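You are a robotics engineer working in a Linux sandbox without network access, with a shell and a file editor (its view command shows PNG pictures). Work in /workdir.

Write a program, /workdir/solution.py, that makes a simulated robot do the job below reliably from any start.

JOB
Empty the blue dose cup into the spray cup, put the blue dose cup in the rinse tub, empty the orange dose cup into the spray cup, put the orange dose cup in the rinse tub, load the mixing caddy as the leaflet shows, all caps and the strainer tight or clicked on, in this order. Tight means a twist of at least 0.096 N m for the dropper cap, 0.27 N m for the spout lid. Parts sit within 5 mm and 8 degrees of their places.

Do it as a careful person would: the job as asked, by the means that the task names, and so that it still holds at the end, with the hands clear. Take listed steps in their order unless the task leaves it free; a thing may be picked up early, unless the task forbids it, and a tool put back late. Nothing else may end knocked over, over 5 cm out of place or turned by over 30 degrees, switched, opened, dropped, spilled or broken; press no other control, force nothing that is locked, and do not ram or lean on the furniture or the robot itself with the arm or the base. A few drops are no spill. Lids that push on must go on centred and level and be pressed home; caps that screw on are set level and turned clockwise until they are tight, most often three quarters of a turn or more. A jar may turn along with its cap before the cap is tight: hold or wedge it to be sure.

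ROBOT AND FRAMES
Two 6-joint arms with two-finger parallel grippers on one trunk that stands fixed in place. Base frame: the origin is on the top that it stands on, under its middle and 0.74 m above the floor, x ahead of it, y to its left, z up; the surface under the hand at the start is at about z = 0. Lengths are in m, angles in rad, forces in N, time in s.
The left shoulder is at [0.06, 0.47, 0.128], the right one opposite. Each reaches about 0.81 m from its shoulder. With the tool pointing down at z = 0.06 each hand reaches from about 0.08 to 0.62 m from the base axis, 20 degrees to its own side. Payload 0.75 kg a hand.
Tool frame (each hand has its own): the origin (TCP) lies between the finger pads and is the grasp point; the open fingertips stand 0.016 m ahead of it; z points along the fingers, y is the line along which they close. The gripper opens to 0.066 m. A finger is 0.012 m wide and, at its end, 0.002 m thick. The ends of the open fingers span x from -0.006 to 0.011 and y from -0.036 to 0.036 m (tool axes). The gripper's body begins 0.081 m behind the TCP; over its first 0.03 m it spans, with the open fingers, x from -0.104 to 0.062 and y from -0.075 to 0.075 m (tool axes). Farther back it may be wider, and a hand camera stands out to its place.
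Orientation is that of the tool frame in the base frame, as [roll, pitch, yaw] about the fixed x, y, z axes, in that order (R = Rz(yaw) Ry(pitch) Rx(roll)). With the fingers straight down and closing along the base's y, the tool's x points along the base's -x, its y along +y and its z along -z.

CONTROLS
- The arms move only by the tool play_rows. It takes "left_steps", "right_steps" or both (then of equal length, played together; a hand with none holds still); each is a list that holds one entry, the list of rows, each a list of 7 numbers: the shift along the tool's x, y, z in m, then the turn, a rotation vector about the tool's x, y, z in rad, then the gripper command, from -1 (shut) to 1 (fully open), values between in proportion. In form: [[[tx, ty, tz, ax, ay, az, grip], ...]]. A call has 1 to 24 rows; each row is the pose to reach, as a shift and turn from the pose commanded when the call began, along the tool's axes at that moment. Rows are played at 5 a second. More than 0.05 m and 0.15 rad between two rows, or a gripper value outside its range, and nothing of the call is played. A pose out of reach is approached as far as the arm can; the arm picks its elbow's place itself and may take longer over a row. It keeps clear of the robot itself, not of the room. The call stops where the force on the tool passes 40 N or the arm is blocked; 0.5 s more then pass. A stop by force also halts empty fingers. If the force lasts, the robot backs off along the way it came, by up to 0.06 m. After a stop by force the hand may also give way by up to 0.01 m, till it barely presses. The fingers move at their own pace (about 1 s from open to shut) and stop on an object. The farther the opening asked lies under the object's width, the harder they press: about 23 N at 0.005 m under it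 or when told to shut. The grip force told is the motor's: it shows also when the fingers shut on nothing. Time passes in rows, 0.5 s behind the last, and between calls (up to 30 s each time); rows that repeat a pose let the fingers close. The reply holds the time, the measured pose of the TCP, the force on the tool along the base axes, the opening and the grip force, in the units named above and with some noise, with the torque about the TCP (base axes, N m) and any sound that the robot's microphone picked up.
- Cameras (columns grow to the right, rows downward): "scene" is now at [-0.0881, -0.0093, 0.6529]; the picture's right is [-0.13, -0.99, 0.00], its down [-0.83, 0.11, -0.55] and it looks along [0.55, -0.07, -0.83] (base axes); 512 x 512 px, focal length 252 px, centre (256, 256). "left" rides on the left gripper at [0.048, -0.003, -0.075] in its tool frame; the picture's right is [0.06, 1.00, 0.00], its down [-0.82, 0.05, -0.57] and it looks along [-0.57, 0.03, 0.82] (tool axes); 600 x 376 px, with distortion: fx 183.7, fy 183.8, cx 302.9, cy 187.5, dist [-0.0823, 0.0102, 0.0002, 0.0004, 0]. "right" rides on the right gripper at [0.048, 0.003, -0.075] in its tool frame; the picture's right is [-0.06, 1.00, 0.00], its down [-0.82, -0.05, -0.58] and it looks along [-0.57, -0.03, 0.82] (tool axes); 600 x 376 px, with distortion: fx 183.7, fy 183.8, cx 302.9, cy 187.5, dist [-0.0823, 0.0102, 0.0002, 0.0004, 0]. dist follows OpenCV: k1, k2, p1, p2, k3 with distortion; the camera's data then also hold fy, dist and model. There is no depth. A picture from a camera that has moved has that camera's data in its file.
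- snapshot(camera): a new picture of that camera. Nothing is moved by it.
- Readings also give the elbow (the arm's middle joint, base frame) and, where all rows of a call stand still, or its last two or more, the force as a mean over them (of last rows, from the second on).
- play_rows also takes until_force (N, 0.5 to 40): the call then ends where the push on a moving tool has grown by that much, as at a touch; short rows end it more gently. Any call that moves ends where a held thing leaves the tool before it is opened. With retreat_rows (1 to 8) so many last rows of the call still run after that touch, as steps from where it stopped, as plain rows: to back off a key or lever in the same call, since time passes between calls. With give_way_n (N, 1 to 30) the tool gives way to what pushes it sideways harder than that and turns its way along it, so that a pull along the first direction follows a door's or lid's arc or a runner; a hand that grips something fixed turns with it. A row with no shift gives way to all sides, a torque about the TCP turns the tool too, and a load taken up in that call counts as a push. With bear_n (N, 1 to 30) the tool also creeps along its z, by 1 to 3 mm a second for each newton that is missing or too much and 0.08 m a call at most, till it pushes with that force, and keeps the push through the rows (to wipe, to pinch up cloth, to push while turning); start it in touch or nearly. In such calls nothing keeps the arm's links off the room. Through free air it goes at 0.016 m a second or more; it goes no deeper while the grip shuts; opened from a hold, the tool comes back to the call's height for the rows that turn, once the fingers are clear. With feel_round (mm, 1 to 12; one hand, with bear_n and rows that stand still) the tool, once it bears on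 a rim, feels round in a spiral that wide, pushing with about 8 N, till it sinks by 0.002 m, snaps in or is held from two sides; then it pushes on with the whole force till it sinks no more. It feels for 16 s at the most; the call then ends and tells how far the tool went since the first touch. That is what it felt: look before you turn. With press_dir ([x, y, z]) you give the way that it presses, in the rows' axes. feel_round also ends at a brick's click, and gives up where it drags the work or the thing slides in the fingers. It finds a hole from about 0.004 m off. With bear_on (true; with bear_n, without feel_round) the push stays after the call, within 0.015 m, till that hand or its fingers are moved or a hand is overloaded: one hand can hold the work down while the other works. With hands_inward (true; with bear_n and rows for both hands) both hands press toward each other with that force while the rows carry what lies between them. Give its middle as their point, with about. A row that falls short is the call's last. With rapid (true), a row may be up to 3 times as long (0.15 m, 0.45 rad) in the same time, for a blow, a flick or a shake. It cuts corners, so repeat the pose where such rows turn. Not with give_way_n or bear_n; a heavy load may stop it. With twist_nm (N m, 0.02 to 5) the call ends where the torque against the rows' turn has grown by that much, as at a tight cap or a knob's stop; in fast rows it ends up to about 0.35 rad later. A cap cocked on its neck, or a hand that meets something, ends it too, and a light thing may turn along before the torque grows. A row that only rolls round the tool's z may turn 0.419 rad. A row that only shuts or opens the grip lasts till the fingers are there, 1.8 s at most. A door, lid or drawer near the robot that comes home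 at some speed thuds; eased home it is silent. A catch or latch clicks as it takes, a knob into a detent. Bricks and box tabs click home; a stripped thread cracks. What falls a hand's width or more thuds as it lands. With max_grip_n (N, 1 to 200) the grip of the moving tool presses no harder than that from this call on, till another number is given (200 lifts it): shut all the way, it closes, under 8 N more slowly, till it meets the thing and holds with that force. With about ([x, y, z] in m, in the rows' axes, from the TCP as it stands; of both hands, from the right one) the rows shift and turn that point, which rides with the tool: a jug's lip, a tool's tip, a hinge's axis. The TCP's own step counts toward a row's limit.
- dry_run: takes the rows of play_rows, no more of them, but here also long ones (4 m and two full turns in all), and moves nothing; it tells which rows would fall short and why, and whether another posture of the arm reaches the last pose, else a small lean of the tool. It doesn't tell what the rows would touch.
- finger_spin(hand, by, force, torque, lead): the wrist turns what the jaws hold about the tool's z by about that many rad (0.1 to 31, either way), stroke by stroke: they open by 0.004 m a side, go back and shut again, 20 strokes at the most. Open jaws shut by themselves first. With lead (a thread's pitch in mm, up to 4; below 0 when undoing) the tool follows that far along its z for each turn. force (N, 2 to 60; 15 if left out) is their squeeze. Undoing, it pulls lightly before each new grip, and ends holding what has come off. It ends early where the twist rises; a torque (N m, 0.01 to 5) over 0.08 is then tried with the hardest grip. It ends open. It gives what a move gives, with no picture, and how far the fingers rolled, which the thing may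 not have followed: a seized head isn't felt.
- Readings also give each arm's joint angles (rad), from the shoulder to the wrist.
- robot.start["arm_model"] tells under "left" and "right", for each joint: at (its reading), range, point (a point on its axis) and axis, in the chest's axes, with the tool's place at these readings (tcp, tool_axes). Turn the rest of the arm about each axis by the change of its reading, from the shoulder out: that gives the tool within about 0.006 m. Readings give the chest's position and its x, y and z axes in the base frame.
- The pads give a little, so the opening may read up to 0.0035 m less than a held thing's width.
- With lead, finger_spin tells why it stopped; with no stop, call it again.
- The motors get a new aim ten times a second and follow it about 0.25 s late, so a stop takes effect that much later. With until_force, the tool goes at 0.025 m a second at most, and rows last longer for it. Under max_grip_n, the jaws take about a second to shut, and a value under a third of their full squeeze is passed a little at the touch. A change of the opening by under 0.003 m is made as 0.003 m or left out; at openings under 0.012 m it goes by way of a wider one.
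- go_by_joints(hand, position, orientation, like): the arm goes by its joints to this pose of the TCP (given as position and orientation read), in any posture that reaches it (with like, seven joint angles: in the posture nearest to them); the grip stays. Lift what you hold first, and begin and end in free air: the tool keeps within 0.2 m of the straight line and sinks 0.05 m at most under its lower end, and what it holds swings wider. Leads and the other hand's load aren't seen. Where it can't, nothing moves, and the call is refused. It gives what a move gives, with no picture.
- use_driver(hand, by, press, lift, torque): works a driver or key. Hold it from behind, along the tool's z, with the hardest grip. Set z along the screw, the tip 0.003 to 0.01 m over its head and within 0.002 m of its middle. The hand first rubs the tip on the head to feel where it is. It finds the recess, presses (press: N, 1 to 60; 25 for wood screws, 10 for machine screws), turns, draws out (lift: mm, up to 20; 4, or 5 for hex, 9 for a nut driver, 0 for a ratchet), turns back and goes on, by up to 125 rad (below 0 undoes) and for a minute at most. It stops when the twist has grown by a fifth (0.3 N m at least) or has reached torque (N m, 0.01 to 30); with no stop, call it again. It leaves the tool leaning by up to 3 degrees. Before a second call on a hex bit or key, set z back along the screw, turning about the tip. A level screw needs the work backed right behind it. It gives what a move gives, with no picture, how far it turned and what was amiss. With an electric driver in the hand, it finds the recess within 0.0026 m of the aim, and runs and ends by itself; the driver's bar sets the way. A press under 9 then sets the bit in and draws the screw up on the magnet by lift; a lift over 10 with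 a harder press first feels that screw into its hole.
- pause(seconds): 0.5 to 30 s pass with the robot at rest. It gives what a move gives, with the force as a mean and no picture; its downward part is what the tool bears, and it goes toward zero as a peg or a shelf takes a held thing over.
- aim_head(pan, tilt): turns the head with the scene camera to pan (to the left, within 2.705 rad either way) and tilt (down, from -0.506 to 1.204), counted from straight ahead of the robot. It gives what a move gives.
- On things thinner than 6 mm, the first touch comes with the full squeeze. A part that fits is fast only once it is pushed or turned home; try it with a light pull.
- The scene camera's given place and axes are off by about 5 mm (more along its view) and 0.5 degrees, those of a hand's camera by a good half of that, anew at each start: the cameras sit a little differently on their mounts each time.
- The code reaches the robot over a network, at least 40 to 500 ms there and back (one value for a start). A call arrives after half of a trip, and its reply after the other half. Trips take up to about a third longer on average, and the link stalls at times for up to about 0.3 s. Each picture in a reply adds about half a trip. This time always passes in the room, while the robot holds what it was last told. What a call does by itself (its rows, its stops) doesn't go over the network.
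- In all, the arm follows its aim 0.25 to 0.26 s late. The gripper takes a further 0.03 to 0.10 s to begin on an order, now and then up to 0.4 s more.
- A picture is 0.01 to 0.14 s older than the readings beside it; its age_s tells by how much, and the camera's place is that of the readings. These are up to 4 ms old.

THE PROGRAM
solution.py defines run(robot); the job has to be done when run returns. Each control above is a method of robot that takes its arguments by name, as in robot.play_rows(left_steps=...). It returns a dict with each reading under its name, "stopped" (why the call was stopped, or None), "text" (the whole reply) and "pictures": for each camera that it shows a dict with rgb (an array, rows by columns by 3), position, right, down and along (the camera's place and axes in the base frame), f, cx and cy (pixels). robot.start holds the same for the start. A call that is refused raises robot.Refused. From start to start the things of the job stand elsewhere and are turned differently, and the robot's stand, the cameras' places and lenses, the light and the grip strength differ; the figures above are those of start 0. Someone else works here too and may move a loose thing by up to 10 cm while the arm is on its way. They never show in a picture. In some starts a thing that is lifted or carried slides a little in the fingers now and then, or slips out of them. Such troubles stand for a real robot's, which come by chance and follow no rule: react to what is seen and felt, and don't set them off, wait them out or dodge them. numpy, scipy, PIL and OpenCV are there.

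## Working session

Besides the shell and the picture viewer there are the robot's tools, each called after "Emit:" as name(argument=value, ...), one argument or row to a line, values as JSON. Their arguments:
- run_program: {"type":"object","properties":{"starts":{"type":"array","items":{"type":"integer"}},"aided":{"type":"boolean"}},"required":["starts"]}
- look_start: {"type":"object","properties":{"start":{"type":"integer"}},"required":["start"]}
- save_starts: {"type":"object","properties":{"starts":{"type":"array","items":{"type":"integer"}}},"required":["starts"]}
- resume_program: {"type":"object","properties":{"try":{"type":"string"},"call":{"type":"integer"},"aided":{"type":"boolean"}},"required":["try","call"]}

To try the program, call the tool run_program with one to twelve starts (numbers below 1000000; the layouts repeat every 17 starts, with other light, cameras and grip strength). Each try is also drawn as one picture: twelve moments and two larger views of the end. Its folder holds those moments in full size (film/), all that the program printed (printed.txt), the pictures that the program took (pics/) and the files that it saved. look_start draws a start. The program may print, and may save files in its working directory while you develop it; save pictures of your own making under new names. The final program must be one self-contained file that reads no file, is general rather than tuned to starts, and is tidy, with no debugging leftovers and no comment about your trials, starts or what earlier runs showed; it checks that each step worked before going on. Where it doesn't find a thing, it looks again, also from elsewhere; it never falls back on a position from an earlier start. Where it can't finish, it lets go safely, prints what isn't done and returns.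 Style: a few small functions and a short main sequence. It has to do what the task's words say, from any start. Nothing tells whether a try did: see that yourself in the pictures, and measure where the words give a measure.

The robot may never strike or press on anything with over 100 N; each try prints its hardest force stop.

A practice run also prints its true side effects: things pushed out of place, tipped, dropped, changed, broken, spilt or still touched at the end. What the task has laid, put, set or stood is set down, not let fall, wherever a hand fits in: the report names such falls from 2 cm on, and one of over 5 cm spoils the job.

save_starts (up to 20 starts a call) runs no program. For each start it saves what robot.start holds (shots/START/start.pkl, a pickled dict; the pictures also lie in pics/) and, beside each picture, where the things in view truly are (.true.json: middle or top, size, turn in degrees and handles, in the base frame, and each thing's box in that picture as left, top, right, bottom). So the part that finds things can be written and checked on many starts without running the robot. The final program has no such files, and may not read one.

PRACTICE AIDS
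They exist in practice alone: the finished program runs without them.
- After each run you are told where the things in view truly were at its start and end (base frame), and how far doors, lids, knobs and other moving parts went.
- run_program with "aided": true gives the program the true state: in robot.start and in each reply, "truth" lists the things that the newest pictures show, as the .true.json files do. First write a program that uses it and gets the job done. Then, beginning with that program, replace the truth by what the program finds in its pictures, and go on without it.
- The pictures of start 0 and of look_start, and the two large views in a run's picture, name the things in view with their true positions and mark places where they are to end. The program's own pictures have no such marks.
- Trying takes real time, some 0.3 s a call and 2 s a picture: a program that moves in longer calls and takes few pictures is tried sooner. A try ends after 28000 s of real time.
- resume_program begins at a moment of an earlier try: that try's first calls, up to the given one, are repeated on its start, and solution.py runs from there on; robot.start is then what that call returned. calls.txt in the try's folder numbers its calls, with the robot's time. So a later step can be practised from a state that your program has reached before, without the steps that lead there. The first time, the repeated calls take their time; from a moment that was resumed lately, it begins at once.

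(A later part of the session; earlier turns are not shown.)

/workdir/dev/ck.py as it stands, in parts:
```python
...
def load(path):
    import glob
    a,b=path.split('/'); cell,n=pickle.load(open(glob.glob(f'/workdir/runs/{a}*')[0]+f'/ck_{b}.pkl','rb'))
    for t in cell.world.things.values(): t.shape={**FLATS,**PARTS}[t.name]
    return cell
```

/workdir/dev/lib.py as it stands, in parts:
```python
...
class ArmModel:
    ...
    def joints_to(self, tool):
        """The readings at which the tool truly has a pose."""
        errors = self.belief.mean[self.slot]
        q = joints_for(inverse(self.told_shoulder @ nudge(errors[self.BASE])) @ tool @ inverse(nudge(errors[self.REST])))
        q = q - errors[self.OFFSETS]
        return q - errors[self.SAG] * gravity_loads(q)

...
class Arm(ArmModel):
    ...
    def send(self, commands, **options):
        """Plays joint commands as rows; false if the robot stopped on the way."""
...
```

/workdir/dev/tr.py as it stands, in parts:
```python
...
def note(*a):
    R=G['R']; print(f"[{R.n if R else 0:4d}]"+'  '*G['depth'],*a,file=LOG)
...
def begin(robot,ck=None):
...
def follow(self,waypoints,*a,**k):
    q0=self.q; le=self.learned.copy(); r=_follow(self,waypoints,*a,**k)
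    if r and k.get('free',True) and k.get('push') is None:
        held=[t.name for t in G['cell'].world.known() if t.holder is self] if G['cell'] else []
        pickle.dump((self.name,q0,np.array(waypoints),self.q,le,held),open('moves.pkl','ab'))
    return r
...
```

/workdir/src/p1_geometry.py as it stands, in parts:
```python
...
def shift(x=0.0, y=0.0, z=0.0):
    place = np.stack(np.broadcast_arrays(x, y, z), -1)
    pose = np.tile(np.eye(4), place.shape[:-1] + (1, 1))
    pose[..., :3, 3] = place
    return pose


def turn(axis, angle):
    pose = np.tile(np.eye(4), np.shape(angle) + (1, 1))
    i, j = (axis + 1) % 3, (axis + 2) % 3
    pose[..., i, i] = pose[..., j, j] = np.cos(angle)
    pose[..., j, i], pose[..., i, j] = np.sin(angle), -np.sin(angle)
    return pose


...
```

```bash
cd /workdir/dev; cat tr.py; echo ------; cat e9.py; echo ------; cat e6.py; echo -----; cat f1.py; echo ----; cat build.py ck.py; ls; ls ../runs
```

```text
# dev: tracing, checkpoints
from dv import *
import os,traceback,functools
LOG=open('out.txt','a',buffering=1) if os.path.basename(os.getcwd())!='dev' else sys.stdout
G={'R':None,'cell':None,'depth':0,'npic':0}
def note(*a):
    R=G['R']; print(f"[{R.n if R else 0:4d}]"+'  '*G['depth'],*a,file=LOG)
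class Rec:
    def __init__(s,robot,n=0):
        s.r=robot; s.n=n; s.log=[('start',{},robot.start)]; s.start=robot.start; s.Refused=robot.Refused; s.truth={}; s.last=robot.start
    def __getattr__(s,n):
        def f(**k):
            r=getattr(s.r,n)(**k); s.n+=1; s.last=r
            s.log.append((n,k,{a:b for a,b in r.items() if a!='pictures'}))
            if r.get('stopped'): note('STOPPED',r['stopped'])
            t=r.get('text','')
            for line in t.split('\n'):
                if not line.startswith(('clock','left_','right_','chest','head','taken','right joints','left joints')) and line.strip(): note('TEXT',line[:200])
            for x in r.get('truth') or []:
                if isinstance(x,dict) and 'name' in x:
                    try: s.truth[truth_name(x)]=x
                    except Exception: pass
            return r
        return f
    def save(s): pickle.dump(s.log,open('log.pkl','wb'))
def short(x):
    if isinstance(x,(Thing,ArmModel,Head)): return x.name
    if isinstance(x,Grip): return f'grip(h{x.height*1000:.0f},l{x.lean/DEG:.0f})'
    if isinstance(x,Seat): return f'seat({short(x.base)},{x.pose[:3,3].round(3)})'
    if isinstance(x,(float,np.floating)): return f'{x:.4g}'
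    if isinstance(x,np.ndarray): return str(x.round(3)) if x.size<=6 else ('P'+str(x[:3,3].round(3)) if x.shape==(4,4) else '..')
    if isinstance(x,(Cell,World)): return ''
    if isinstance(x,(tuple,list)): return '('+','.join(short(y) for y in x[:6])+')'
    if isinstance(x,(str,int,bool,type(None))): return str(x)
    return type(x).__name__
def wrap(owner,name,result=False):
    f=getattr(owner,name)
    @functools.wraps(f)
    def g(*a,**k):
        note(name,*[short(x) for x in a],*[f'{p}={short(x)}' for p,x in k.items()]); G['depth']+=1
        try: r=f(*a,**k)
        except Trouble as e:
            if not getattr(e,'told',0): note('TROUBLE',e); e.told=1
            raise
        finally: G['depth']-=1
        if result: note(' ->',short(r))
        return r
    setattr(owner,name,g)
    if owner is lib: globals()[name]=g
_look=Cell.look
def look(self,camera,vague=False):
    w=self.world; before={t:t.local_pose for t in w.known()}; tool0=camera.tool if camera is not w.head else None
    sh=_look(self,camera,vague); v=self.views[-1]; G['npic']+=1; n=G['R'].n
    mv={t:gap(p,t.local_pose) for t,p in before.items()}
    note('look',camera.name,'' if tool0 is None else 'dtool '+str((gap(tool0,camera.tool)[:3]*1000).round(1)),' '.join(f"{t.name[:3]+t.name[-6:-4].strip()}:{100*x:.0f}"+(f"({norm(mv[t][:3])*1000:.1f},{norm(mv[t][3:])/DEG:.1f})" if norm(mv[t][:3])>.001 or norm(mv[t][3:])>DEG else '') for t,x in sh.items() if x<.6 or t.holder or norm(mv[t][:3])>.001 or norm(mv[t][3:])>DEG))
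    if G.get('ov',True):
        os.makedirs('ov',exist_ok=True); cv2.imwrite(f'ov/{n:04d}_{camera.name}.jpg',overlay(w,v,2)[...,::-1],[1,88])
    return sh
Cell.look=look
_settle=Arm.settle
def settle(self,tool,*a,**k):
    n=G['R'].n; r=_settle(self,tool,*a,**k); g=gap(tool,self.tool); note('settle',self.name,'calls',G['R'].n-n,'err',(g[:3]*1000).round(1),(g[3:]*1000).round(0)); return r
Arm.settle=settle
_sf=Arm.set_fingers
def sf(self,*a,**k):
    t=self.tool; r=_sf(self,*a,**k); note('fingers',self.name,short(a),'->',self.width,self.reply[self.name+'_finger_force'],'moved',(gap(t,self.tool)[:3]*1000).round(1)); return r
Arm.set_fingers=sf
def checkpoint(cell,tag):
    R=cell.robot; cell.robot=None; views=cell.views; cell.views=views[-3:]
    for a in cell.arms: a.robot=None
    pickle.dump((cell,R.n),open(f'ck_{tag}.pkl','wb')); cell.robot=R; cell.views=views
    for a in cell.arms: a.robot=R
    note('CHECKPOINT',tag,'call',R.n)
def begin(robot,ck=None):
    if ck:
        cell,n=pickle.load(open(ck if ck.startswith('/') else '/workdir/runs/'+ck,'rb')); R=Rec(robot,n); cell.robot=R
        for a in cell.arms:
            q=a.q; a.robot=R; a.learned=np.clip(a.learned,-.003,.003) if 'old' in G else a.learned
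            if a.name+'_position' in robot.start: a.read(robot.start)
            if norm(q-a.q)>.03: print('RESUME MISMATCH',a.name,q-a.q)
        for t in cell.world.things.values(): t.shape={**FLATS,**PARTS}[t.name]
        G['R']=R
    else:
        R=G['R']=Rec(robot); cell=Cell(R)
    G['cell']=cell
    return cell
def guarded(f):
    def run(robot):
        t0=time.time()
        try: f(robot)
        except Exception: s=traceback.format_exc(); note(s); print(s[-600:])
        finally:
            G['R'].save(); print('real',round(time.time()-t0),'cpu',round(time.process_time()),'calls',G['R'].n)
    return run
def truth_gap(thing):
    x=G['R'].truth.get(thing.name)
    return x and (np.round(1000*(np.array(x.get('centre',x.get('top')))-thing.middle),1),'tilt',x.get('tilt'),round(tilt_of(thing.pose)/DEG,1))
for n in('pick','inspect','survey','set_down','let_go','stopover','take_for'): wrap(lib,n,n.startswith('plan'))

_follow=Arm.follow
def follow(self,waypoints,*a,**k):
    q0=self.q; le=self.learned.copy(); r=_follow(self,waypoints,*a,**k)
    if r and k.get('free',True) and k.get('push') is None:
        held=[t.name for t in G['cell'].world.known() if t.holder is self] if G['cell'] else []
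        pickle.dump((self.name,q0,np.array(waypoints),self.q,le,held),open('moves.pkl','ab'))
    return r
Arm.follow=follow
def tr(n): x=G['R'].truth.get(n); return x and (x['centre'],x['yaw'],x['tilt'],x.get('foot_top_z'))
------
from tr import *
def hole(w,n):
    x,y,r,f=HOLES[n]; return Seat(w['caddy'],shift(x,y,f),.032-f)
def move(cell,t,seat):
    w=cell.world
    take_for(cell,t,lambda:grip_costs(w,t,seat).min(-1)); arm=t.holder
    set_down(cell,t,seat); note('miss',seat.miss(t)*1000,tr(t.name)); let_go(cell,t); note('miss',seat.miss(t)*1000,tr(t.name),tr(seat.base.name))
    cell.rest(cell.other(arm)); cell.rest(arm)
@guarded
def run(robot):
    cell=begin(robot,'020_start0/ck_end.pkl'); w=cell.world
    w.belief.loosen(w['spray cup'].slot[6:],.005**2)
    for n in('reducer','gloss','paint'):
        move(cell,w[n],hole(w,n)); checkpoint(cell,n)
    move(cell,w['orange cap'],Seat(w['reducer'],shift(z=.148-.005),.005)); checkpoint(cell,'cap')
------
from tr import *
@guarded
def run(robot):
    cell=begin(robot,'012_start0/ck_held.pkl'); w=cell.world; G['R'].n=177
    ho,arm=cell.arms; arm.take_command(); arm.learned*=0
    t=w['blue cap']; b=w['gloss']
    g=[x for x in TWIST_GRIPS['blue cap'] if abs(x.lean-20*DEG)<.01][0]
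    sc,h,tw=plan_twist(w,b,t); note(h.arm.name,short(h.grip),tw.arm.name,short(tw.grip),len(tw.poses))
    axis=t.pose; tw.poses=tw.poses[1:]
    travel(w,arm,arm.joints_to(axis@tw.poses[4]@shift(z=-.03))); cell.look(arm); axis=t.pose; arm.settle(axis@tw.poses[4],.001);arm.follow(arm.joints_to(axis@tw.poses[4::-1]))
    checkpoint(cell,'held')
    def st(tag):
        g=gap(axis@T,arm.tool)
        s=f"{tag} err{(g*1000).round(0)} T{arm.reply[arm.name+'_ft_torque'][2]} {ho.reply[ho.name+'_ft_torque'][2]} {(1000*(arm.command-arm.q)).round(0)}"
        cell.picture(w.head); note(s,tr('gloss')[1:3],tr('blue cap')[:2],tr('caddy')[0][:2],'rel',(tr('gloss')[1]-tr('blue cap')[1])%360)
    for k in range(8):
        T=tw.poses[0]; arm.settle(axis@T,.001); arm.set_fingers(0); st('grip')
        for i in range(2,len(tw.poses),2):
            T=tw.poses[i]; assert arm.follow(arm.joints_to(axis@tw.poses[i-1:i+1]),.02,free=False); st('turn')
        arm.set_fingers(tw.grip.width+.01); arm.follow(arm.joints_to(axis@tw.poses[::-1]))
    checkpoint(cell,'end')
-----
from dv import *
import glob
def moves(pats):
    M=[]
    for p in pats:
        for f in sorted(glob.glob(f'/workdir/runs/{p}*/moves.pkl')):
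            with open(f,'rb') as h:
                while True:
                    try: M.append((f.split('/')[3],)+pickle.load(h))
                    except EOFError: break
    return M
def nominal(q,way,le):
    sh=max(0.030*np.sin(q[1]+q[2])+0.036*np.sin(q[1]+UPPER_BEND),0.008)
    return np.array([0,-0.001-sh/2,-0.006,0,0,0])+le[0]+way*(np.array([0.0035,sh/2-0.001,0.012,0.003,0.005,0.004])+le[1])
if __name__=='__main__':
  for run,arm,q0,wp,q1,le,held in moves(['021'])[8:48]:
    q=wp[-1]; d=q-q0; way=np.sign(d)*(np.abs(d)>np.array([.5,.7,.7,1,1,2])*.001)
    f=lambda v:' '.join(f'{x:4.0f}' for x in v*1000)
    print(arm[0],len(held),'d',f(d.clip(-.099,.099)),'| err',f(q1-q),'| cmd-q1',f(q+nominal(q,way,le)-q1),'| le',f(le[0][1:3]),f(le[1][1:3]))
----
"""python3 build.py -> /workdir/dev/lib.py (all parts concatenated); `final` also writes solution.py"""
import glob,sys
src=''.join(open(f).read() for f in sorted(glob.glob('/workdir/src/p*.py')))
open('/workdir/dev/lib.py','w').write(src)
if 'final' in sys.argv: open('/workdir/solution.py','w').write(src)
from dv import *
def load(path):
    import glob
    a,b=path.split('/'); cell,n=pickle.load(open(glob.glob(f'/workdir/runs/{a}*')[0]+f'/ck_{b}.pkl','rb'))
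    for t in cell.world.things.values(): t.shape={**FLATS,**PARTS}[t.name]
    return cell
D.pkl
P0.pkl
W0.pkl
X.pkl
__pycache__
a1.py
a2.py
a3.py
a4.py
a5.py
a6.py
a7.py
b1.py
b2.py
b3.py
b4.py
b5.py
build.py
c1.py
c2.py
c3.py
c4.py
c5.py
cad0.py
ck.py
dv.py
e1.py
e2.py
e3.py
e4.py
e5.py
e6.py
e7.py
e8.py
e9.py
f1.py
h1.py
kin0.py
lay.py
leaf.pkl
lib.py
mask_left.npy
mask_right.npy
pal.pkl
sh.py
survey0.py
tr.py
vis0.py
002_start0
003_start0
004_start0
005_start0
005_start1
005_start2
005_start3
006_start6
007_start1
007_start10
007_start12
007_start16
007_start2
007_start4
007_start5
007_start9
008_start0
009_start0
010_start0
011_start0
012_start0
013_start0
014_start0
015_start0
016_start0
017_start0
018_start0
019_start0
020_start0
021_start0
```

```bash
cd /workdir/dev; export OMP_NUM_THREADS=1; python3 f1.py; grep -c . ../runs/021_start0/out.txt; grep settle ../runs/021_start0/out.txt | head -50; cat ../runs/021_start0/printed.txt | tail -5; head -20 ../runs/021_start0/calls.txt
```

```text
r 1 d    0  -14  -50    1   64   -1 | err    0   -1   -1   -0    1    2 | cmd-q1    0  -40  -14   -1    0   -1 | le   -3    1   -1   -2
r 1 d   99   99  -99   39   99  -99 | err   -2    2    1   -1    4   -2 | cmd-q1    7   -9  -16    2   -3   -0 | le   -3    1   -2   -2
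r 1 d    3  -13   60   -1  -58    2 | err    1    1    3   -1   -1   -1 | cmd-q1    5  -57    2    0   -3    5 | le   -4    1   -2   -2
r 1 d   -1   -1   -3    1    1    1 | err   -3   -1   -1    1    2   -2 | cmd-q1   -1  -55  -15   -2   -2    4 | le   -4   -1   -2   -3
r 1 d    3    1    1   -1   -2    2 | err    2   -2   12   -2   -4    3 | cmd-q1    4   -6   -9   -1   -0   -1 | le   -4   -0   -2   -3
r 1 d   -2    2  -12    2    4   -3 | err    0    0   -0    1    4    2 | cmd-q1   -3   -7  -20    2   -2   -2 | le   -3   -6   -2   -3
r 1 d   -0   -0    0   -1   -4   -2 | err   -0    0   -1    0   -0    3 | cmd-q1    1  -31  -10   -0   -4   -1 | le   -3   -5   -2   -3
l 0 d  -99   99   99  -99  -99   79 | err    0   -5    0    9    1   -5 | cmd-q1   -2    0    6  -14   -3    9 | le   -1    2   -2   -2
r 1 d    0   -1   13    0  -11   -2 | err   -0   -1   -3   -0    5    0 | cmd-q1    1  -54    1    0  -10   -2 | le   -3   -5   -2   -3
r 1 d    0    1    3    0   -5   -0 | err    1   -2    1   -1   -3    4 | cmd-q1   -0   -5   -1    1   -5   -2 | le   -3   -4   -2   -2
r 1 d   -1    2   -1    1    3   -4 | err   -2    4  -13    4    5   -2 | cmd-q1   -0  -10   -7   -2   -6   -0 | le   -2   -4   -2   -3
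r 1 d    2   -4   13   -4   -5    2 | err    0    1    4   -2   -3   -1 | cmd-q1    5  -56    0   -1   -5    3 | le   -4    1   -3   -3
r 1 d   -0   -1   -4    2    3    1 | err    0    0   -8    1   -2    1 | cmd-q1    2  -55   -7   -1   -0    1 | le   -4   -1   -2   -3
r 1 d   -0   -0    8   -1    2   -1 | err    1    1    1   -0    4    1 | cmd-q1    1  -33    5   -2   -5    1 | le   -4    3   -2   -3
r 1 d    2    9  -99   -3   99    2 | err    2    3   -5   -1    3    1 | cmd-q1    3  -12   -7   -1   -6    4 | le   -4    2   -2   -3
r 1 d   -2  -25   28    2  -29    0 | err    0    9   -4    2   -2    2 | cmd-q1   -2  -65   12   -2   -6   -1 | le   -6    5   -3   -3
r 1 d   -0   -9    4   -2    2   -2 | err    1   -2    7    0   -5    2 | cmd-q1    0  -59    4   -2    2   -3 | le  -10    7   -1   -2
l 0 d  -52  -45   17   15  -26   99 | err    0    0    8   -5   -6   13 | cmd-q1   -2  -39   -3   10    3   -6 | le    1    2   -1   -3
r 1 d   -0    3    4   -0   -5   -1 | err    2   -5   11   -3    0    3 | cmd-q1   -1   -7   -4    1   -6   -3 | le   -9    4   -2   -3
r 1 d   -2    5  -11    3   -0   -3 | err    2   -0   -5   -3    4    4 | cmd-q1   -4   -9  -11    1   -8   -6 | le   -6   -1   -1   -3
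r 1 d   -2    0    5    3   -4   -4 | err   -1   -1   -0   -0    6   -0 | cmd-q1   -2  -33    4    0  -12   -4 | le   -6    1   -1   -3
r 1 d    1    1    0    0   -6    0 | err    1    2   -2    1   -1   -2 | cmd-q1    3  -11   -3   -1   -8    1 | le   -6    1   -1   -3
r 1 d   -1   -2    2   -1    1    2 | err   -3   -2    2    1    3   -2 | cmd-q1    0  -58    2   -2   -4    5 | le   -7    1   -1   -3
r 1 d    3    2   -2   -1   -3    2 | err   -3   -1   -2    0    2   -4 | cmd-q1    7   -9  -13   -2  -12    4 | le   -6    0   -1   -3
r 0 d   -1  -48  -49   -0   97    0 | err    3   -4  -14   -3    4    1 | cmd-q1   -3  -53    1    2   -7   -1 | le   -6    1   -1   -3
l 0 d   99  -99  -99   99   99  -99 | err    9    1    4    4    1    3 | cmd-q1   -4  -18  -20    3    3   -6 | le    1   -2   -1   -3
r 0 d  -99  -99   99   -1   99   99 | err    1    1    8   -1   -7    2 | cmd-q1   -3  -22    3   -0    1    2 | le   -4    8   -2   -3
r 0 d   99   99   99  -12  -99  -32 | err    8  -10    2   -1   -4    4 | cmd-q1   -4    2    5   -1   -6   -9 | le   -5    4   -2   -3
r 0 d   -4   33   80    1  -99    2 | err   -1   -2    4   -1   -3    2 | cmd-q1   -4    0    2    1   -5   -0 | le    0    3    1   -3
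r 0 d    3   22   44    1  -67    1 | err   -3    1   -2    0   -0   -7 | cmd-q1    3   -1    6   -1   -6    3 | le    1    1    1   -3
r 0 d    3   -1    2   -0    0    7 | err   -1   -1    4   -2   -1   -4 | cmd-q1    3  -29    2    2   -2    5 | le    0    2    1   -3
r 0 d    1    1   -4    2    1    4 | err   -0   -0   -2   -2    1   -5 | cmd-q1    3   -0  -13    2   -3    8 | le    1    0    0   -3
r 1 d    0  -22  -47    0   70   -0 | err    3    3   -1   -2    0    3 | cmd-q1   -3  -32  -13    2    0   -2 | le    1    1    1   -3
r 1 d   99   99  -99  -12   99  -34 | err   -1    0    5    1    1   -2 | cmd-q1    4   -2  -18   -2   -1   -3 | le   -0    1    1   -3
r 1 d    1    2   38   -2  -45    2 | err    0    1   -2    1    2    1 | cmd-q1    3   -2    5   -2   -8    1 | le   -1   -1    1   -2
l 0 d  -99   99  -99   99  -99  -99 | err   -6    3   -3   -6    4   -2 | cmd-q1    1   -4  -17   10   -5   -3 | le    1   -3   -1   -2
r 1 d   -0    2   11   -0  -12   -0 | err   -1    9   -2    3   -3   -1 | cmd-q1    1  -11    6   -4   -4    2 | le   -1    0    1   -2
r 1 d    1   -9    2   -3    3    1 | err   -2   -6    5    2    0   -1 | cmd-q1    5  -50    1   -4   -1    3 | le   -5    1   -1   -1
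r 1 d    2    6   -5   -2   -0    1 | err   -1    1   -7   -1    0    0 | cmd-q1    5   -7   -9   -2   -3    1 | le   -2   -1   -2   -2
r 1 d    1   -1    7    1   -0   -0 | err   -1   -0    0    0   -2    0 | cmd-q1    6  -29    5    0   -1    1 | le   -2    2   -2   -3
80
[ 146]     settle right calls 3 err [-1.2 -0.5 -0.3] [-0. -4. -0.]
[ 151]     settle right calls 4 err [ 0.2 -0.2 -1.2] [-1. -1.  0.]
[ 161]   settle right calls 5 err [-0.2 -0.  -0.1] [ 0. -1.  3.]
[ 169]   settle right calls 6 err [1.1 0.5 0.8] [-1.  6.  0.]
[ 176]   settle right calls 2 err [0.5 0.5 0.8] [-0. -1.  1.]
[ 184]   settle right calls 6 err [-0.  -1.7 -1.2] [ 1. -1. -1.]
[ 197]     settle right calls 1 err [ 0.7 -0.5  0.8] [ 1. -0.  3.]
[ 201]     settle right calls 3 err [-0.3 -0.4 -0.6] [ 2. -1. -6.]
[ 207]   settle right calls 1 err [ 0.1  0.4 -0. ] [-1.  2.  0.]
[ 216]   settle right calls 6 err [-0.9  0.1 -0.3] [-1. -6.  1.]
[ 230]     settle right calls 2 err [ 0.2  1.1 -0.5] [ 1. -2.  1.]
[ 233]     settle right calls 2 err [ 0.1 -0.1  1.1] [3. 2. 2.]
[ 244]   settle right calls 6 err [ 0.2  1.3 -0.1] [0. 1. 2.]
[ 253]   settle right calls 6 err [ 0.6 -0.2 -0.8] [ 1. -2. -1.]
[ 267]     settle right calls 2 err [ 0.8 -1.1  1.4] [-1.  2. -3.]
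[ 269]     settle right calls 1 err [-0.1 -0.3 -0.5] [-1.  1. -2.]
[ 281]   settle right calls 6 err [-0.8  0.9  1.9] [ 0. -1. -1.]
[ 289]   settle right calls 6 err [-0.  -1.1  1.2] [1. 3. 4.]
real 204 cpu 17 calls 296
1 0.8 s go_by_joints
2 1.7 s go_by_joints
3 4.9 s play_rows
4 6.1 s play_rows
5 6.2 s snapshot
6 10.7 s play_rows
7 10.8 s snapshot
8 16.0 s play_rows
9 16.2 s snapshot
10 22.2 s play_rows
11 25.0 s play_rows
12 25.1 s snapshot
13 29.2 s play_rows
14 29.3 s snapshot
15 33.7 s play_rows
16 33.9 s snapshot
17 38.5 s play_rows
18 38.6 s snapshot
19 44.8 s play_rows
20 48.8 s play_rows
```

```bash
cd /workdir/dev; cat dv.py; cat ../solution.py; cat > g1.py <<'E'
from tr import *
@guarded
def run(robot):
    cell=begin(robot); arm=cell.arms[1]; D=[]
    def rec(tag): D.append((tag,arm.command.copy(),arm.q.copy(),np.array(arm.reply['right_joint angles']))); pickle.dump(D,open('D.pkl','wb'))
    q=arm.joints_to(shift(.35,-.02,.26)@turn(Z,np.pi+1.0)@turn(Y,np.pi-.35)); note(q)
    arm.follow([q]); rec('go'); c=arm.command.copy()
    for i in range(6): arm.send([c]*2); rec('still')
    for sgn,n in((1,12),(-1,16),(1,16)):
        for i in range(n):
            c=c+sgn*np.array([0,0,.002,0,0,0]); arm.send([c]*2); rec('elbow')
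    for sgn,n in((1,12),(-1,16),(1,16)):
        for i in range(n):
            c=c+sgn*np.array([.001,.005,0,.001,.001,.001]); arm.send([c]*2); rec('rest')
E
sed -i 's/from [a-z][0-9]* import run/from g1 import run/' ../solution.py; cat ../solution.py
```

```text
# dev helpers on top of lib
import pickle,json,time,sys
sys.path.insert(0,'/workdir/dev')
import lib
from lib import *
np.set_printoptions(precision=4,suppress=True,linewidth=200)
def tile(ims,n,path):
    h,w=max(i.shape[0] for i in ims),max(i.shape[1] for i in ims); W=np.zeros((h*((len(ims)+n-1)//n),w*n,3),np.uint8)
    for j,im in enumerate(ims): W[j//n*h:j//n*h+im.shape[0],j%n*w:j%n*w+im.shape[1]]=im
    cv2.imwrite(path,W[...,::-1])
def readq(arm,r):
    arm.q=JOINT_SIGNS[arm.name]*np.array(r[arm.name+'_joint angles'])[[0,1,3,4,5,6]]; arm.width=r[arm.name+'_width']
def new_world():
    b=Belief(); arms=[ArmModel(b,n) for n in('left','right')]; return World(b,arms)
def overlay(w,view,s=1,robot=False,crop=None):
    A=np.array([[s,0,(s-1)/2],[0,s,(s-1)/2]],float); size=(int(view.rgb.shape[1]*s),int(view.rgb.shape[0]*s))
    if crop is not None:
        c=view.project(crop[0])[0]; s=crop[2]/(2*crop[1]*view.focal[0]/norm(crop[0]-view.eye)); A=np.array([[s,0,crop[2]/2-s*c[0]],[0,s,crop[2]/2-s*c[1]]]); size=(crop[2],crop[2])
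    im=cv2.warpAffine(view.rgb,A,size,flags=cv2.INTER_CUBIC)
    def dots(P,c):
        uv,ok=view.project(P)
        for u in (uv[ok]@A[:,:2].T+A[:,2]).round().astype(int):
            if 0<=u[0]<size[0] and 0<=u[1]<size[1]: im[u[1]:u[1]+1+(s>2.5),u[0]:u[0]+1+(s>2.5)]=c
    for t in w.known(): dots(t.placed(w.visible_outline(view,t)),(255,0,255))
    if robot:
        for sh,p in view.robot_bodies+FIXTURES: dots(carry(p,sh.skin),(255,255,0))
    return im
def truth_name(t):
    n=t['name'].replace(' dropper','').replace('paint strainer','strainer').replace('mixing ','').replace(' inside','')
    if n=='dropper cap': n={29:'orange cap',27:'blue cap',25:'black cap'}[round(t['size'][0]*1000)]
    return n
def truths(s):
    T={}
    for c in('scene','left','right'):
        for t in json.load(open(f'/workdir/shots/{s%17}/pics/000_{c}.true.json'))['things']: T.setdefault(truth_name(t),t)
    return T
import sys
sys.path.insert(0,'/workdir/dev')
from e9 import run
import sys
sys.path.insert(0,'/workdir/dev')
from g1 import run
```

Emit:
run_program(
  starts=[0],
)

```text
start 0: the program ran to its end; ended at 104 s after 98 calls; force stops 0; side effects: none; picture: runs/022_start0/film.png
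truly, at the start (base frame, m): blue dose cup middle [0.354, 0.075, 0.03], turned -21.0 degrees; spray cup middle [0.48, 0.043, 0.045], turned 119.0 degrees; rinse tub inside top [0.322, 0.349, 0.004], turned -71.0 degrees; orange dose cup middle [0.566, 0.284, 0.022], turned -128.0 degrees; mixing caddy middle [0.336, -0.1, 0.016], turned -90.0 degrees; reducer dropper middle [0.458, -0.338, 0.082], turned 135.0 degrees; gloss dropper middle [0.333, -0.378, 0.067], turned -90.0 degrees; paint dropper middle [0.266, -0.489, 0.049], turned -98.0 degrees; dropper cap middle [0.509, -0.433, 0.01], turned 20.0 degrees; dropper cap middle [0.245, -0.295, 0.018], turned 90.0 degrees; dropper cap middle [0.475, -0.137, 0.01], turned -108.0 degrees; spout lid middle [0.194, 0.203, 0.022], turned -176.0 degrees; paint strainer middle [0.234, -0.04, 0.007], turned -22.0 degrees; dust cap middle [0.565, 0.18, 0.014], turned -24.0 degrees; cup board middle [0.336, 0.15, 0.004], turned -90.0 degrees; polishing cloth middle [0.338, -0.624, 0.017], its own corners [[0.346, -0.633, 0.001], [0.391, -0.539, 0.001], [0.364, -0.552, 0.034], [0.264, -0.756, 0.001]], 26% lying open
truly, at the end (base frame, m): blue dose cup middle [0.354, 0.075, 0.03], turned -21.0 degrees; spray cup middle [0.48, 0.043, 0.045], turned 119.0 degrees; rinse tub inside top [0.322, 0.349, 0.004], turned -71.0 degrees; orange dose cup middle [0.566, 0.284, 0.022], turned -128.0 degrees; mixing caddy middle [0.336, -0.1, 0.016], turned -90.0 degrees; reducer dropper middle [0.458, -0.338, 0.082], turned 135.0 degrees; gloss dropper middle [0.333, -0.378, 0.067], turned -90.0 degrees; paint dropper middle [0.266, -0.489, 0.049], turned -98.0 degrees; dropper cap middle [0.509, -0.433, 0.01], turned 20.0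 degrees; dropper cap middle [0.245, -0.295, 0.018], turned 90.0 degrees; dropper cap middle [0.475, -0.137, 0.01], turned -108.0 degrees; spout lid middle [0.194, 0.203, 0.022], turned -176.0 degrees; paint strainer middle [0.234, -0.04, 0.007], turned -22.0 degrees; dust cap middle [0.565, 0.18, 0.014], turned -24.0 degrees; bottle board middle [0.336, -0.34, 0.004], turned -90.0 degrees; mixing leaflet middle [0.626, -0.1, 0.133], turned -90.0 degrees
real 44 cpu 1 calls 98
```

```bash
cd /workdir/dev; cat > g2.py <<'E'
from dv import *
D=pickle.load(open(sys.argv[1],'rb')); c0=D[0][2]
f=lambda v:' '.join(f'{x:5.1f}' for x in v*1000)
for t,c,q,j in D: print(t[:2],f(c-c0),'|',f(q-c0),'|',' '.join(f'{x:3.0f}' for x in 1000*(j[[0,1,3,4,5,6]]-c0)))
E
python3 g2.py ../runs/022_start0/D.pkl; cat ../runs/022_start0/out.txt | head
```

```text
go   0.2  -2.0  -2.8  -1.4   1.0   0.4 |   0.0   0.0   0.0   0.0   0.0   0.0 |   1   2  -4   0   0  -0
st   0.2  -2.0  -2.8  -1.4   1.0   0.4 |   0.4  -0.4   1.8  -1.0  -1.1   0.0 |   1   2  -4   0   0  -0
st   0.2  -2.0  -2.8  -1.4   1.0   0.4 |   0.1   0.5   1.2  -0.7  -0.4  -0.1 |   1   4  -4   0   0  -0
st   0.2  -2.0  -2.8  -1.4   1.0   0.4 |   0.5   0.5   2.4  -0.6  -1.5   0.4 |   1   4  -3   0   0  -0
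st   0.2  -2.0  -2.8  -1.4   1.0   0.4 |   0.7   0.3   3.3  -0.5  -2.4   0.6 |   1   4  -3   0   0  -0
st   0.2  -2.0  -2.8  -1.4   1.0   0.4 |   0.7   2.5   0.9  -0.8   0.2   0.6 |   1   4  -3   0   0  -0
st   0.2  -2.0  -2.8  -1.4   1.0   0.4 |   0.5   2.2   1.4  -0.9  -0.0   0.4 |   1   4  -3   0   0  -0
el   0.2  -2.0  -0.8  -1.4   1.0   0.4 |   0.5   1.7   2.9  -0.9  -1.1   0.4 |   1   4  -3   0   0  -0
el   0.2  -2.0   1.2  -1.4   1.0   0.4 |   0.0   3.8   0.1  -0.2   1.5   0.4 |   1   6  -3   0   0  -0
el   0.2  -2.0   3.2  -1.4   1.0   0.4 |   1.0   6.8   2.2  -1.4   2.0   0.2 |   1   9  -1   0   4  -0
el   0.2  -2.0   5.2  -1.4   1.0   0.4 |   1.1   5.9   4.5  -1.4   0.7   0.4 |   1   9  -1   0   4  -0
el   0.2  -2.0   7.2  -1.4   1.0   0.4 |   0.8   7.3   3.2  -0.7   2.5   0.5 |   1   9  -1   0   4  -0
el   0.2  -2.0   9.2  -1.4   1.0   0.4 |   0.7   7.6   9.9  -1.2  -0.1   0.5 |   1   9   8   0  -2  -0
el   0.2  -2.0  11.2  -1.4   1.0   0.4 |   0.6   7.6  10.6  -1.3  -0.9   0.4 |   1   9  10   0  -2  -0
el   0.2  -2.0  13.2  -1.4   1.0   0.4 |   0.7   9.5  10.6  -1.4   2.6   0.8 |   1  11  10   0   2  -0
el   0.2  -2.0  15.2  -1.4   1.0   0.4 |  -0.1   8.3  17.6  -1.6  -3.1  -0.1 |   1  11  13   0  -3  -0
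el   0.2  -2.0  17.2  -1.4   1.0   0.4 |  -0.1   7.9  19.0  -1.6  -4.1  -0.1 |   1  11  15   0  -3  -0
el   0.2  -2.0  19.2  -1.4   1.0   0.4 |   0.1   9.4  19.1  -0.9   1.4   1.0 |  -1  11  18   0   0  -0
el   0.2  -2.0  21.2  -1.4   1.0   0.4 |   0.1   9.5  20.0  -0.9   0.4   1.1 |  -1  11  18   0   0  -0
el   0.2  -2.0  19.2  -1.4   1.0   0.4 |   0.0   8.9  22.8  -0.9  -1.8   1.0 |  -1  11  20   0  -2  -0
el   0.2  -2.0  17.2  -1.4   1.0   0.4 |  -0.1   9.4  22.1  -0.9  -1.5   0.8 |  -1  11  18   0   0  -0
el   0.2  -2.0  15.2  -1.4   1.0   0.4 |  -1.1  11.2  15.8   0.7   4.5   0.6 |  -1  13  15   0   4  -0
el   0.2  -2.0  13.2  -1.4   1.0   0.4 |  -0.9  10.0  17.0  -0.1   2.6   0.3 |  -1  13  13   0   4  -0
el   0.2  -2.0  11.2  -1.4   1.0   0.4 |   0.2  11.9  12.4  -4.8   4.8   0.5 |  -1  13  11  -3   4  -0
el   0.2  -2.0   9.2  -1.4   1.0   0.4 |   0.5  11.0  13.9  -5.3   0.1   0.3 |  -1  13  11  -3   0  -0
el   0.2  -2.0   7.2  -1.4   1.0   0.4 |  -0.4  10.8  15.4  -5.5  -1.1  -0.8 |  -1  13  11  -3  -2  -0
el   0.2  -2.0   5.2  -1.4   1.0   0.4 |  -0.1   9.0  18.0  -6.3  -3.9  -0.9 |  -1  13  11  -3  -2  -0
el   0.2  -2.0   3.2  -1.4   1.0   0.4 |  -0.2  10.3   9.1  -4.2  -0.1  -0.4 |  -1  13   4  -3   2  -0
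el   0.2  -2.0   1.2  -1.4   1.0   0.4 |  -0.7  11.7   6.0  -3.5   3.5  -0.6 |  -1  13   3  -3   4  -0
el   0.2  -2.0  -0.8  -1.4   1.0   0.4 |  -0.5  11.1   6.6  -4.3   1.5  -0.8 |  -1  13   3  -3   2  -0
el   0.2  -2.0  -2.8  -1.4   1.0   0.4 |  -0.6  11.4   5.9  -3.6   0.7  -0.8 |  -1  13   3  -3   2  -0
el   0.2  -2.0  -4.8  -1.4   1.0   0.4 |  -0.7  12.1   4.4  -3.6   1.5  -0.9 |  -1  13   3  -3   0  -0
el   0.2  -2.0  -6.8  -1.4   1.0   0.4 |  -0.4  12.4   1.4  -4.4   2.3  -1.0 |  -1  15  -1  -3   2  -0
el   0.2  -2.0  -8.8  -1.4   1.0   0.4 |  -0.4  14.7 -12.9  -3.7   9.0   0.8 |  -1  15 -11  -3   5  -0
el   0.2  -2.0 -10.8  -1.4   1.0   0.4 |   0.1  13.0 -10.8  -5.0   6.7  -1.4 |  -1  15 -13  -3   7  -0
el   0.2  -2.0  -8.8  -1.4   1.0   0.4 |  -0.7  13.4 -11.9  -2.9   6.7  -1.3 |  -1  15 -13  -3   7  -0
el   0.2  -2.0  -6.8  -1.4   1.0   0.4 |  -0.7  13.6 -12.6  -2.9   7.3  -1.3 |  -1  15 -15  -3   7  -0
el   0.2  -2.0  -4.8  -1.4   1.0   0.4 |  -0.2  12.8  -5.8  -3.9   3.8  -0.1 |  -1  15  -8  -3   4  -0
el   0.2  -2.0  -2.8  -1.4   1.0   0.4 |  -0.2  12.3  -4.3  -3.9   2.8  -0.1 |  -1  15  -8  -3   4  -0
el   0.2  -2.0  -0.8  -1.4   1.0   0.4 |  -0.2  11.8  -2.8  -3.9   1.7  -0.1 |  -1  15  -6  -3   2  -0
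el   0.2  -2.0   1.2  -1.4   1.0   0.4 |  -0.5  14.0  -5.4  -3.2   4.0   0.1 |  -1  15  -6  -3   2  -0
el   0.2  -2.0   3.2  -1.4   1.0   0.4 |  -1.0  13.3   2.4  -2.3  -0.2  -0.8 |  -1  15   1  -3  -2  -0
el   0.2  -2.0   5.2  -1.4   1.0   0.4 |  -0.0  13.5   2.2  -4.3   0.4  -0.6 |  -1  15   1  -3  -2  -0
el   0.2  -2.0   7.2  -1.4   1.0   0.4 |  -0.2  12.7   5.1  -3.9  -0.7  -0.6 |  -1  15   4  -3  -2  -0
el   0.2  -2.0   9.2  -1.4   1.0   0.4 |   0.2  12.8   7.2  -3.8  -2.8  -0.1 |  -1  15   4  -3  -2  -0
el   0.2  -2.0  11.2  -1.4   1.0   0.4 |  -0.1  13.7   6.6  -2.7  -1.4   1.2 |  -1  15   6  -3  -2  -0
el   0.2  -2.0  13.2  -1.4   1.0   0.4 |   0.6  12.3  15.4  -3.7  -4.4  -0.1 |  -1  15  11  -3  -3  -0
el   0.2  -2.0  15.2  -1.4   1.0   0.4 |   0.1  13.6  14.0  -3.0  -2.3  -0.1 |  -1  15  13  -3  -3  -0
el   0.2  -2.0  17.2  -1.4   1.0   0.4 |   0.3  13.2  16.3  -3.6  -3.0  -0.1 |  -1  15  15  -3  -3  -0
el   0.2  -2.0  19.2  -1.4   1.0   0.4 |   0.1  11.2  21.0  -3.7  -5.7  -0.3 |  -1  15  17  -3  -3  -0
el   0.2  -2.0  21.2  -1.4   1.0   0.4 |  -0.1  12.2  25.1  -3.7  -4.5  -1.0 |  -1  15  22  -3  -3  -0
re   1.2   3.0  21.2  -0.4   2.0   1.4 |  -1.0  12.3  25.1   2.5  -3.4  -0.5 |  -1  15  20   2  -3  -0
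re   2.2   8.0  21.2   0.6   3.0   2.4 |  -0.9  16.6  22.0   2.4   0.8   0.0 |  -1  18  20   4   0  -0
re   3.2  13.0  21.2   1.6   4.0   3.4 |  -1.3  20.5  23.8   2.8  -0.8   0.2 |  -1  22  20   4   0  -0
re   4.2  18.0  21.2   2.6   5.0   4.4 |   0.1  22.1  28.3   2.5  -1.5  -0.2 |  -1  23  25   4  -2  -0
re   5.2  23.0  21.2   3.6   6.0   5.4 |   2.4  26.5  29.2   3.1  -1.5   2.9 |   3  29  25   4  -2   2
re   6.2  28.0  21.2   4.6   7.0   6.4 |   2.7  28.8  32.1   3.1  -2.7   1.6 |   3  32  27   4  -2   2
re   7.2  33.0  21.2   5.6   8.0   7.4 |   4.8  33.1  35.3   1.9  -3.2   3.9 |   4  36  31   4  -2   4
re   8.2  38.0  21.2   6.6   9.0   8.4 |   6.2  35.9  34.3   3.7  -1.2   5.4 |   6  37  32   4  -2   5
re   9.2  43.0  21.2   7.6  10.0   9.4 |   6.3  40.3  35.9   3.7  -1.8   6.0 |   6  43  32   4  -2   5
re  10.2  48.0  21.2   8.6  11.0  10.4 |   8.5  46.9  35.3   2.5  -2.1   6.2 |   8  50  32   4  -2   5
re  11.2  53.0  21.2   9.6  12.0  11.4 |  11.6  49.1  37.4   3.2  -0.2   8.3 |  11  50  38   4  -2   7
re  12.2  58.0  21.2  10.6  13.0  12.4 |  11.3  62.0  38.1  10.1   4.0   9.2 |  11  63  36   9   4   9
re  11.2  53.0  21.2   9.6  12.0  11.4 |  12.5  61.9  38.2   7.3   5.1   9.5 |  13  63  36   7   5   9
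re  10.2  48.0  21.2   8.6  11.0  10.4 |  12.8  61.8  38.7   6.5   2.8   9.3 |  13  63  36   7   2   9
re   9.2  43.0  21.2   7.6  10.0   9.4 |  13.2  61.5  34.2   4.8   6.0   9.0 |  13  63  31   7   7   9
re   8.2  38.0  21.2   6.6   9.0   8.4 |  10.0  63.6  30.6   5.8   1.6   5.4 |  10  63  32   7   0   5
re   7.2  33.0  21.2   5.6   8.0   7.4 |   7.6  63.8  29.5   6.6   6.1   3.6 |   8  63  29   7   5   2
re   6.2  28.0  21.2   4.6   7.0   6.4 |   7.3  63.3  29.8   6.4   3.5   6.1 |   8  63  29   7   2   5
re   5.2  23.0  21.2   3.6   6.0   5.4 |   7.2  61.2  31.0   2.4   1.4   4.1 |   6  63  29   4   2   5
re   4.2  18.0  21.2   2.6   5.0   4.4 |   5.1  60.1  31.0   2.4   2.5   4.1 |   4  62  29   4   2   4
re   3.2  13.0  21.2   1.6   4.0   3.4 |   5.0  56.1  30.4   0.2   2.4   2.8 |   4  57  29   0   2   2
re   2.2   8.0  21.2   0.6   3.0   2.4 |   5.3  54.8  28.2  -0.7   2.2   4.3 |   4  57  27   0   2   2
re   1.2   3.0  21.2  -0.4   2.0   1.4 |   3.5  49.6  27.4  -3.4   3.4   1.0 |   3  51  25  -3   2  -0
re   0.2  -2.0  21.2  -1.4   1.0   0.4 |   0.9  40.1  27.7  -4.3  -2.2  -2.4 |   1  43  25  -3  -2  -2
re  -0.8  -7.0  21.2  -2.4   0.0  -0.6 |   0.0  32.7  29.9  -4.6  -3.3  -3.0 |  -1  36  25  -3  -2  -3
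re  -1.8 -12.0  21.2  -3.4  -1.0  -1.6 |  -1.4  33.2  25.5  -2.9  -1.0  -2.9 |  -1  34  25  -3  -2  -3
re  -2.8 -17.0  21.2  -4.4  -2.0  -2.6 |  -1.2  24.9  30.2  -5.1  -3.9  -2.1 |  -1  29  25  -5  -2  -3
re  -3.8 -22.0  21.2  -5.4  -3.0  -3.6 |  -1.0  23.6  30.5  -5.9  -4.8  -2.4 |  -1  27  24  -5  -2  -3
re  -2.8 -17.0  21.2  -4.4  -2.0  -2.6 |  -1.2  24.3  27.6  -5.9  -2.6  -2.6 |  -1  27  24  -5  -2  -3
re  -1.8 -12.0  21.2  -3.4  -1.0  -1.6 |  -1.2  25.0  25.0  -5.1   1.1  -2.1 |  -1  27  24  -5   2  -3
re  -0.8  -7.0  21.2  -2.4   0.0  -0.6 |  -1.0  24.8  24.2  -5.7   2.1  -4.3 |  -1  25  24  -5   0  -3
re   0.2  -2.0  21.2  -1.4   1.0   0.4 |  -0.3  23.2  33.3  -5.4  -5.3  -3.3 |  -1  25  31  -3  -5  -3
re   1.2   3.0  21.2  -0.4   2.0   1.4 |  -0.1  22.7  34.0  -5.4  -5.6  -3.2 |  -1  25  31  -3  -5  -3
re   2.2   8.0  21.2   0.6   3.0   2.4 |   0.3  21.8  41.4   1.8  -9.0  -1.8 |  -1  25  38   4  -9  -2
re   3.2  13.0  21.2   1.6   4.0   3.4 |   0.4  21.4  42.2   1.8  -9.3  -1.7 |  -1  23  38   4  -9  -2
re   4.2  18.0  21.2   2.6   5.0   4.4 |   0.0  21.2  43.4   2.5  -8.6  -1.6 |  -1  23  39   4  -7  -2
re   5.2  23.0  21.2   3.6   6.0   5.4 |   4.1  22.5  40.3   0.8  -2.9  -0.8 |   4  25  36   2  -2  -0
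re   6.2  28.0  21.2   4.6   7.0   6.4 |   4.9  25.1  37.0   5.4   0.6  -0.0 |   4  25  36   7  -2  -0
re   7.2  33.0  21.2   5.6   8.0   7.4 |   4.7  31.5  39.2   7.1  -1.1   1.0 |   4  34  36   7   0  -0
re   8.2  38.0  21.2   6.6   9.0   8.4 |   5.1  35.0  41.9   5.2  -3.5   1.0 |   4  37  38   7  -2  -0
re   9.2  43.0  21.2   7.6  10.0   9.4 |   6.7  38.1  41.7   6.0  -1.4   1.4 |   6  41  38   7  -2   2
re  10.2  48.0  21.2   8.6  11.0  10.4 |   8.4  50.9  37.7   6.4   1.4   3.3 |   8  53  36   7   0   4
re  11.2  53.0  21.2   9.6  12.0  11.4 |   9.9  49.8  40.6   7.2  -2.5   5.0 |  10  51  38   7  -2   5
re  12.2  58.0  21.2  10.6  13.0  12.4 |  10.2  55.2  38.5   6.8  -1.4   5.6 |  10  57  36   7  -2   5
[   2] [ 0.9985  0.8866  0.1974 -0.0008  2.4076  3.1396]
[   3] TEXT right hand out of reach, approached as far as the arm can: row 14 (row 14: joint 5 at its end (1 is at the shoulder); short by 0.011 m and 0.052 rad)
```

```bash
cd /workdir/dev; sed -i 's/q=arm.joints_to(shift(.35,-.02,.26).*note(q)/q=np.array([.95,.5,1.2,.2,1.2,.3]); note(q)/; s/range(6): arm.send(\[c\]\*2)/range(12): arm.send([c]*2)/' g1.py; sed -i 's/\[0,0,.002,0,0,0\]/[0,0,.003,0,0,0]/' g1.py; cat g1.py | sed -n 5,9p
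```

```text
    def rec(tag): D.append((tag,arm.command.copy(),arm.q.copy(),np.array(arm.reply['right_joint angles']))); pickle.dump(D,open('D.pkl','wb'))
    q=np.array([.95,.5,1.2,.2,1.2,.3]); note(q)
    arm.follow([q]); rec('go'); c=arm.command.copy()
    for i in range(12): arm.send([c]*2); rec('still')
    for sgn,n in((1,12),(-1,16),(1,16)):
```

Emit:
run_program(
  starts=[0],
)

```text
start 0: the program ran to its end; ended at 110 s after 103 calls; force stops 0; side effects: none; picture: runs/023_start0/film.png
truly, at the start (base frame, m): blue dose cup middle [0.354, 0.075, 0.03], turned -21.0 degrees; spray cup middle [0.48, 0.043, 0.045], turned 119.0 degrees; rinse tub inside top [0.322, 0.349, 0.004], turned -71.0 degrees; orange dose cup middle [0.566, 0.284, 0.022], turned -128.0 degrees; mixing caddy middle [0.336, -0.1, 0.016], turned -90.0 degrees; reducer dropper middle [0.458, -0.338, 0.082], turned 135.0 degrees; gloss dropper middle [0.333, -0.378, 0.067], turned -90.0 degrees; paint dropper middle [0.266, -0.489, 0.049], turned -98.0 degrees; dropper cap middle [0.509, -0.433, 0.01], turned 20.0 degrees; dropper cap middle [0.245, -0.295, 0.018], turned 90.0 degrees; dropper cap middle [0.475, -0.137, 0.01], turned -108.0 degrees; spout lid middle [0.194, 0.203, 0.022], turned -176.0 degrees; paint strainer middle [0.234, -0.04, 0.007], turned -22.0 degrees; dust cap middle [0.565, 0.18, 0.014], turned -24.0 degrees; cup board middle [0.336, 0.15, 0.004], turned -90.0 degrees; polishing cloth middle [0.338, -0.624, 0.017], its own corners [[0.346, -0.633, 0.001], [0.391, -0.539, 0.001], [0.364, -0.552, 0.034], [0.264, -0.756, 0.001]], 26% lying open
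truly, at the end (base frame, m): blue dose cup middle [0.354, 0.075, 0.03], turned -21.0 degrees; spray cup middle [0.48, 0.043, 0.045], turned 119.0 degrees; rinse tub inside top [0.322, 0.349, 0.004], turned -71.0 degrees; orange dose cup middle [0.566, 0.284, 0.022], turned -128.0 degrees; mixing caddy middle [0.336, -0.1, 0.016], turned -90.0 degrees; reducer dropper middle [0.458, -0.338, 0.082], turned 135.0 degrees; gloss dropper middle [0.333, -0.378, 0.067], turned -90.0 degrees; paint dropper middle [0.266, -0.489, 0.049], turned -98.0 degrees; dropper cap middle [0.245, -0.295, 0.018], turned 90.0 degrees; dropper cap middle [0.475, -0.137, 0.01], turned -108.0 degrees; spout lid middle [0.194, 0.203, 0.022], turned -176.0 degrees; paint strainer middle [0.234, -0.04, 0.007], turned -22.0 degrees; dust cap middle [0.565, 0.18, 0.014], turned -24.0 degrees; cup board middle [0.336, 0.15, 0.004], turned -90.0 degrees; mixing leaflet middle [0.626, -0.1, 0.133], turned -90.0 degrees; bottle board middle [0.336, -0.34, 0.004], turned -90.0 degrees
real 52 cpu 1 calls 103
```

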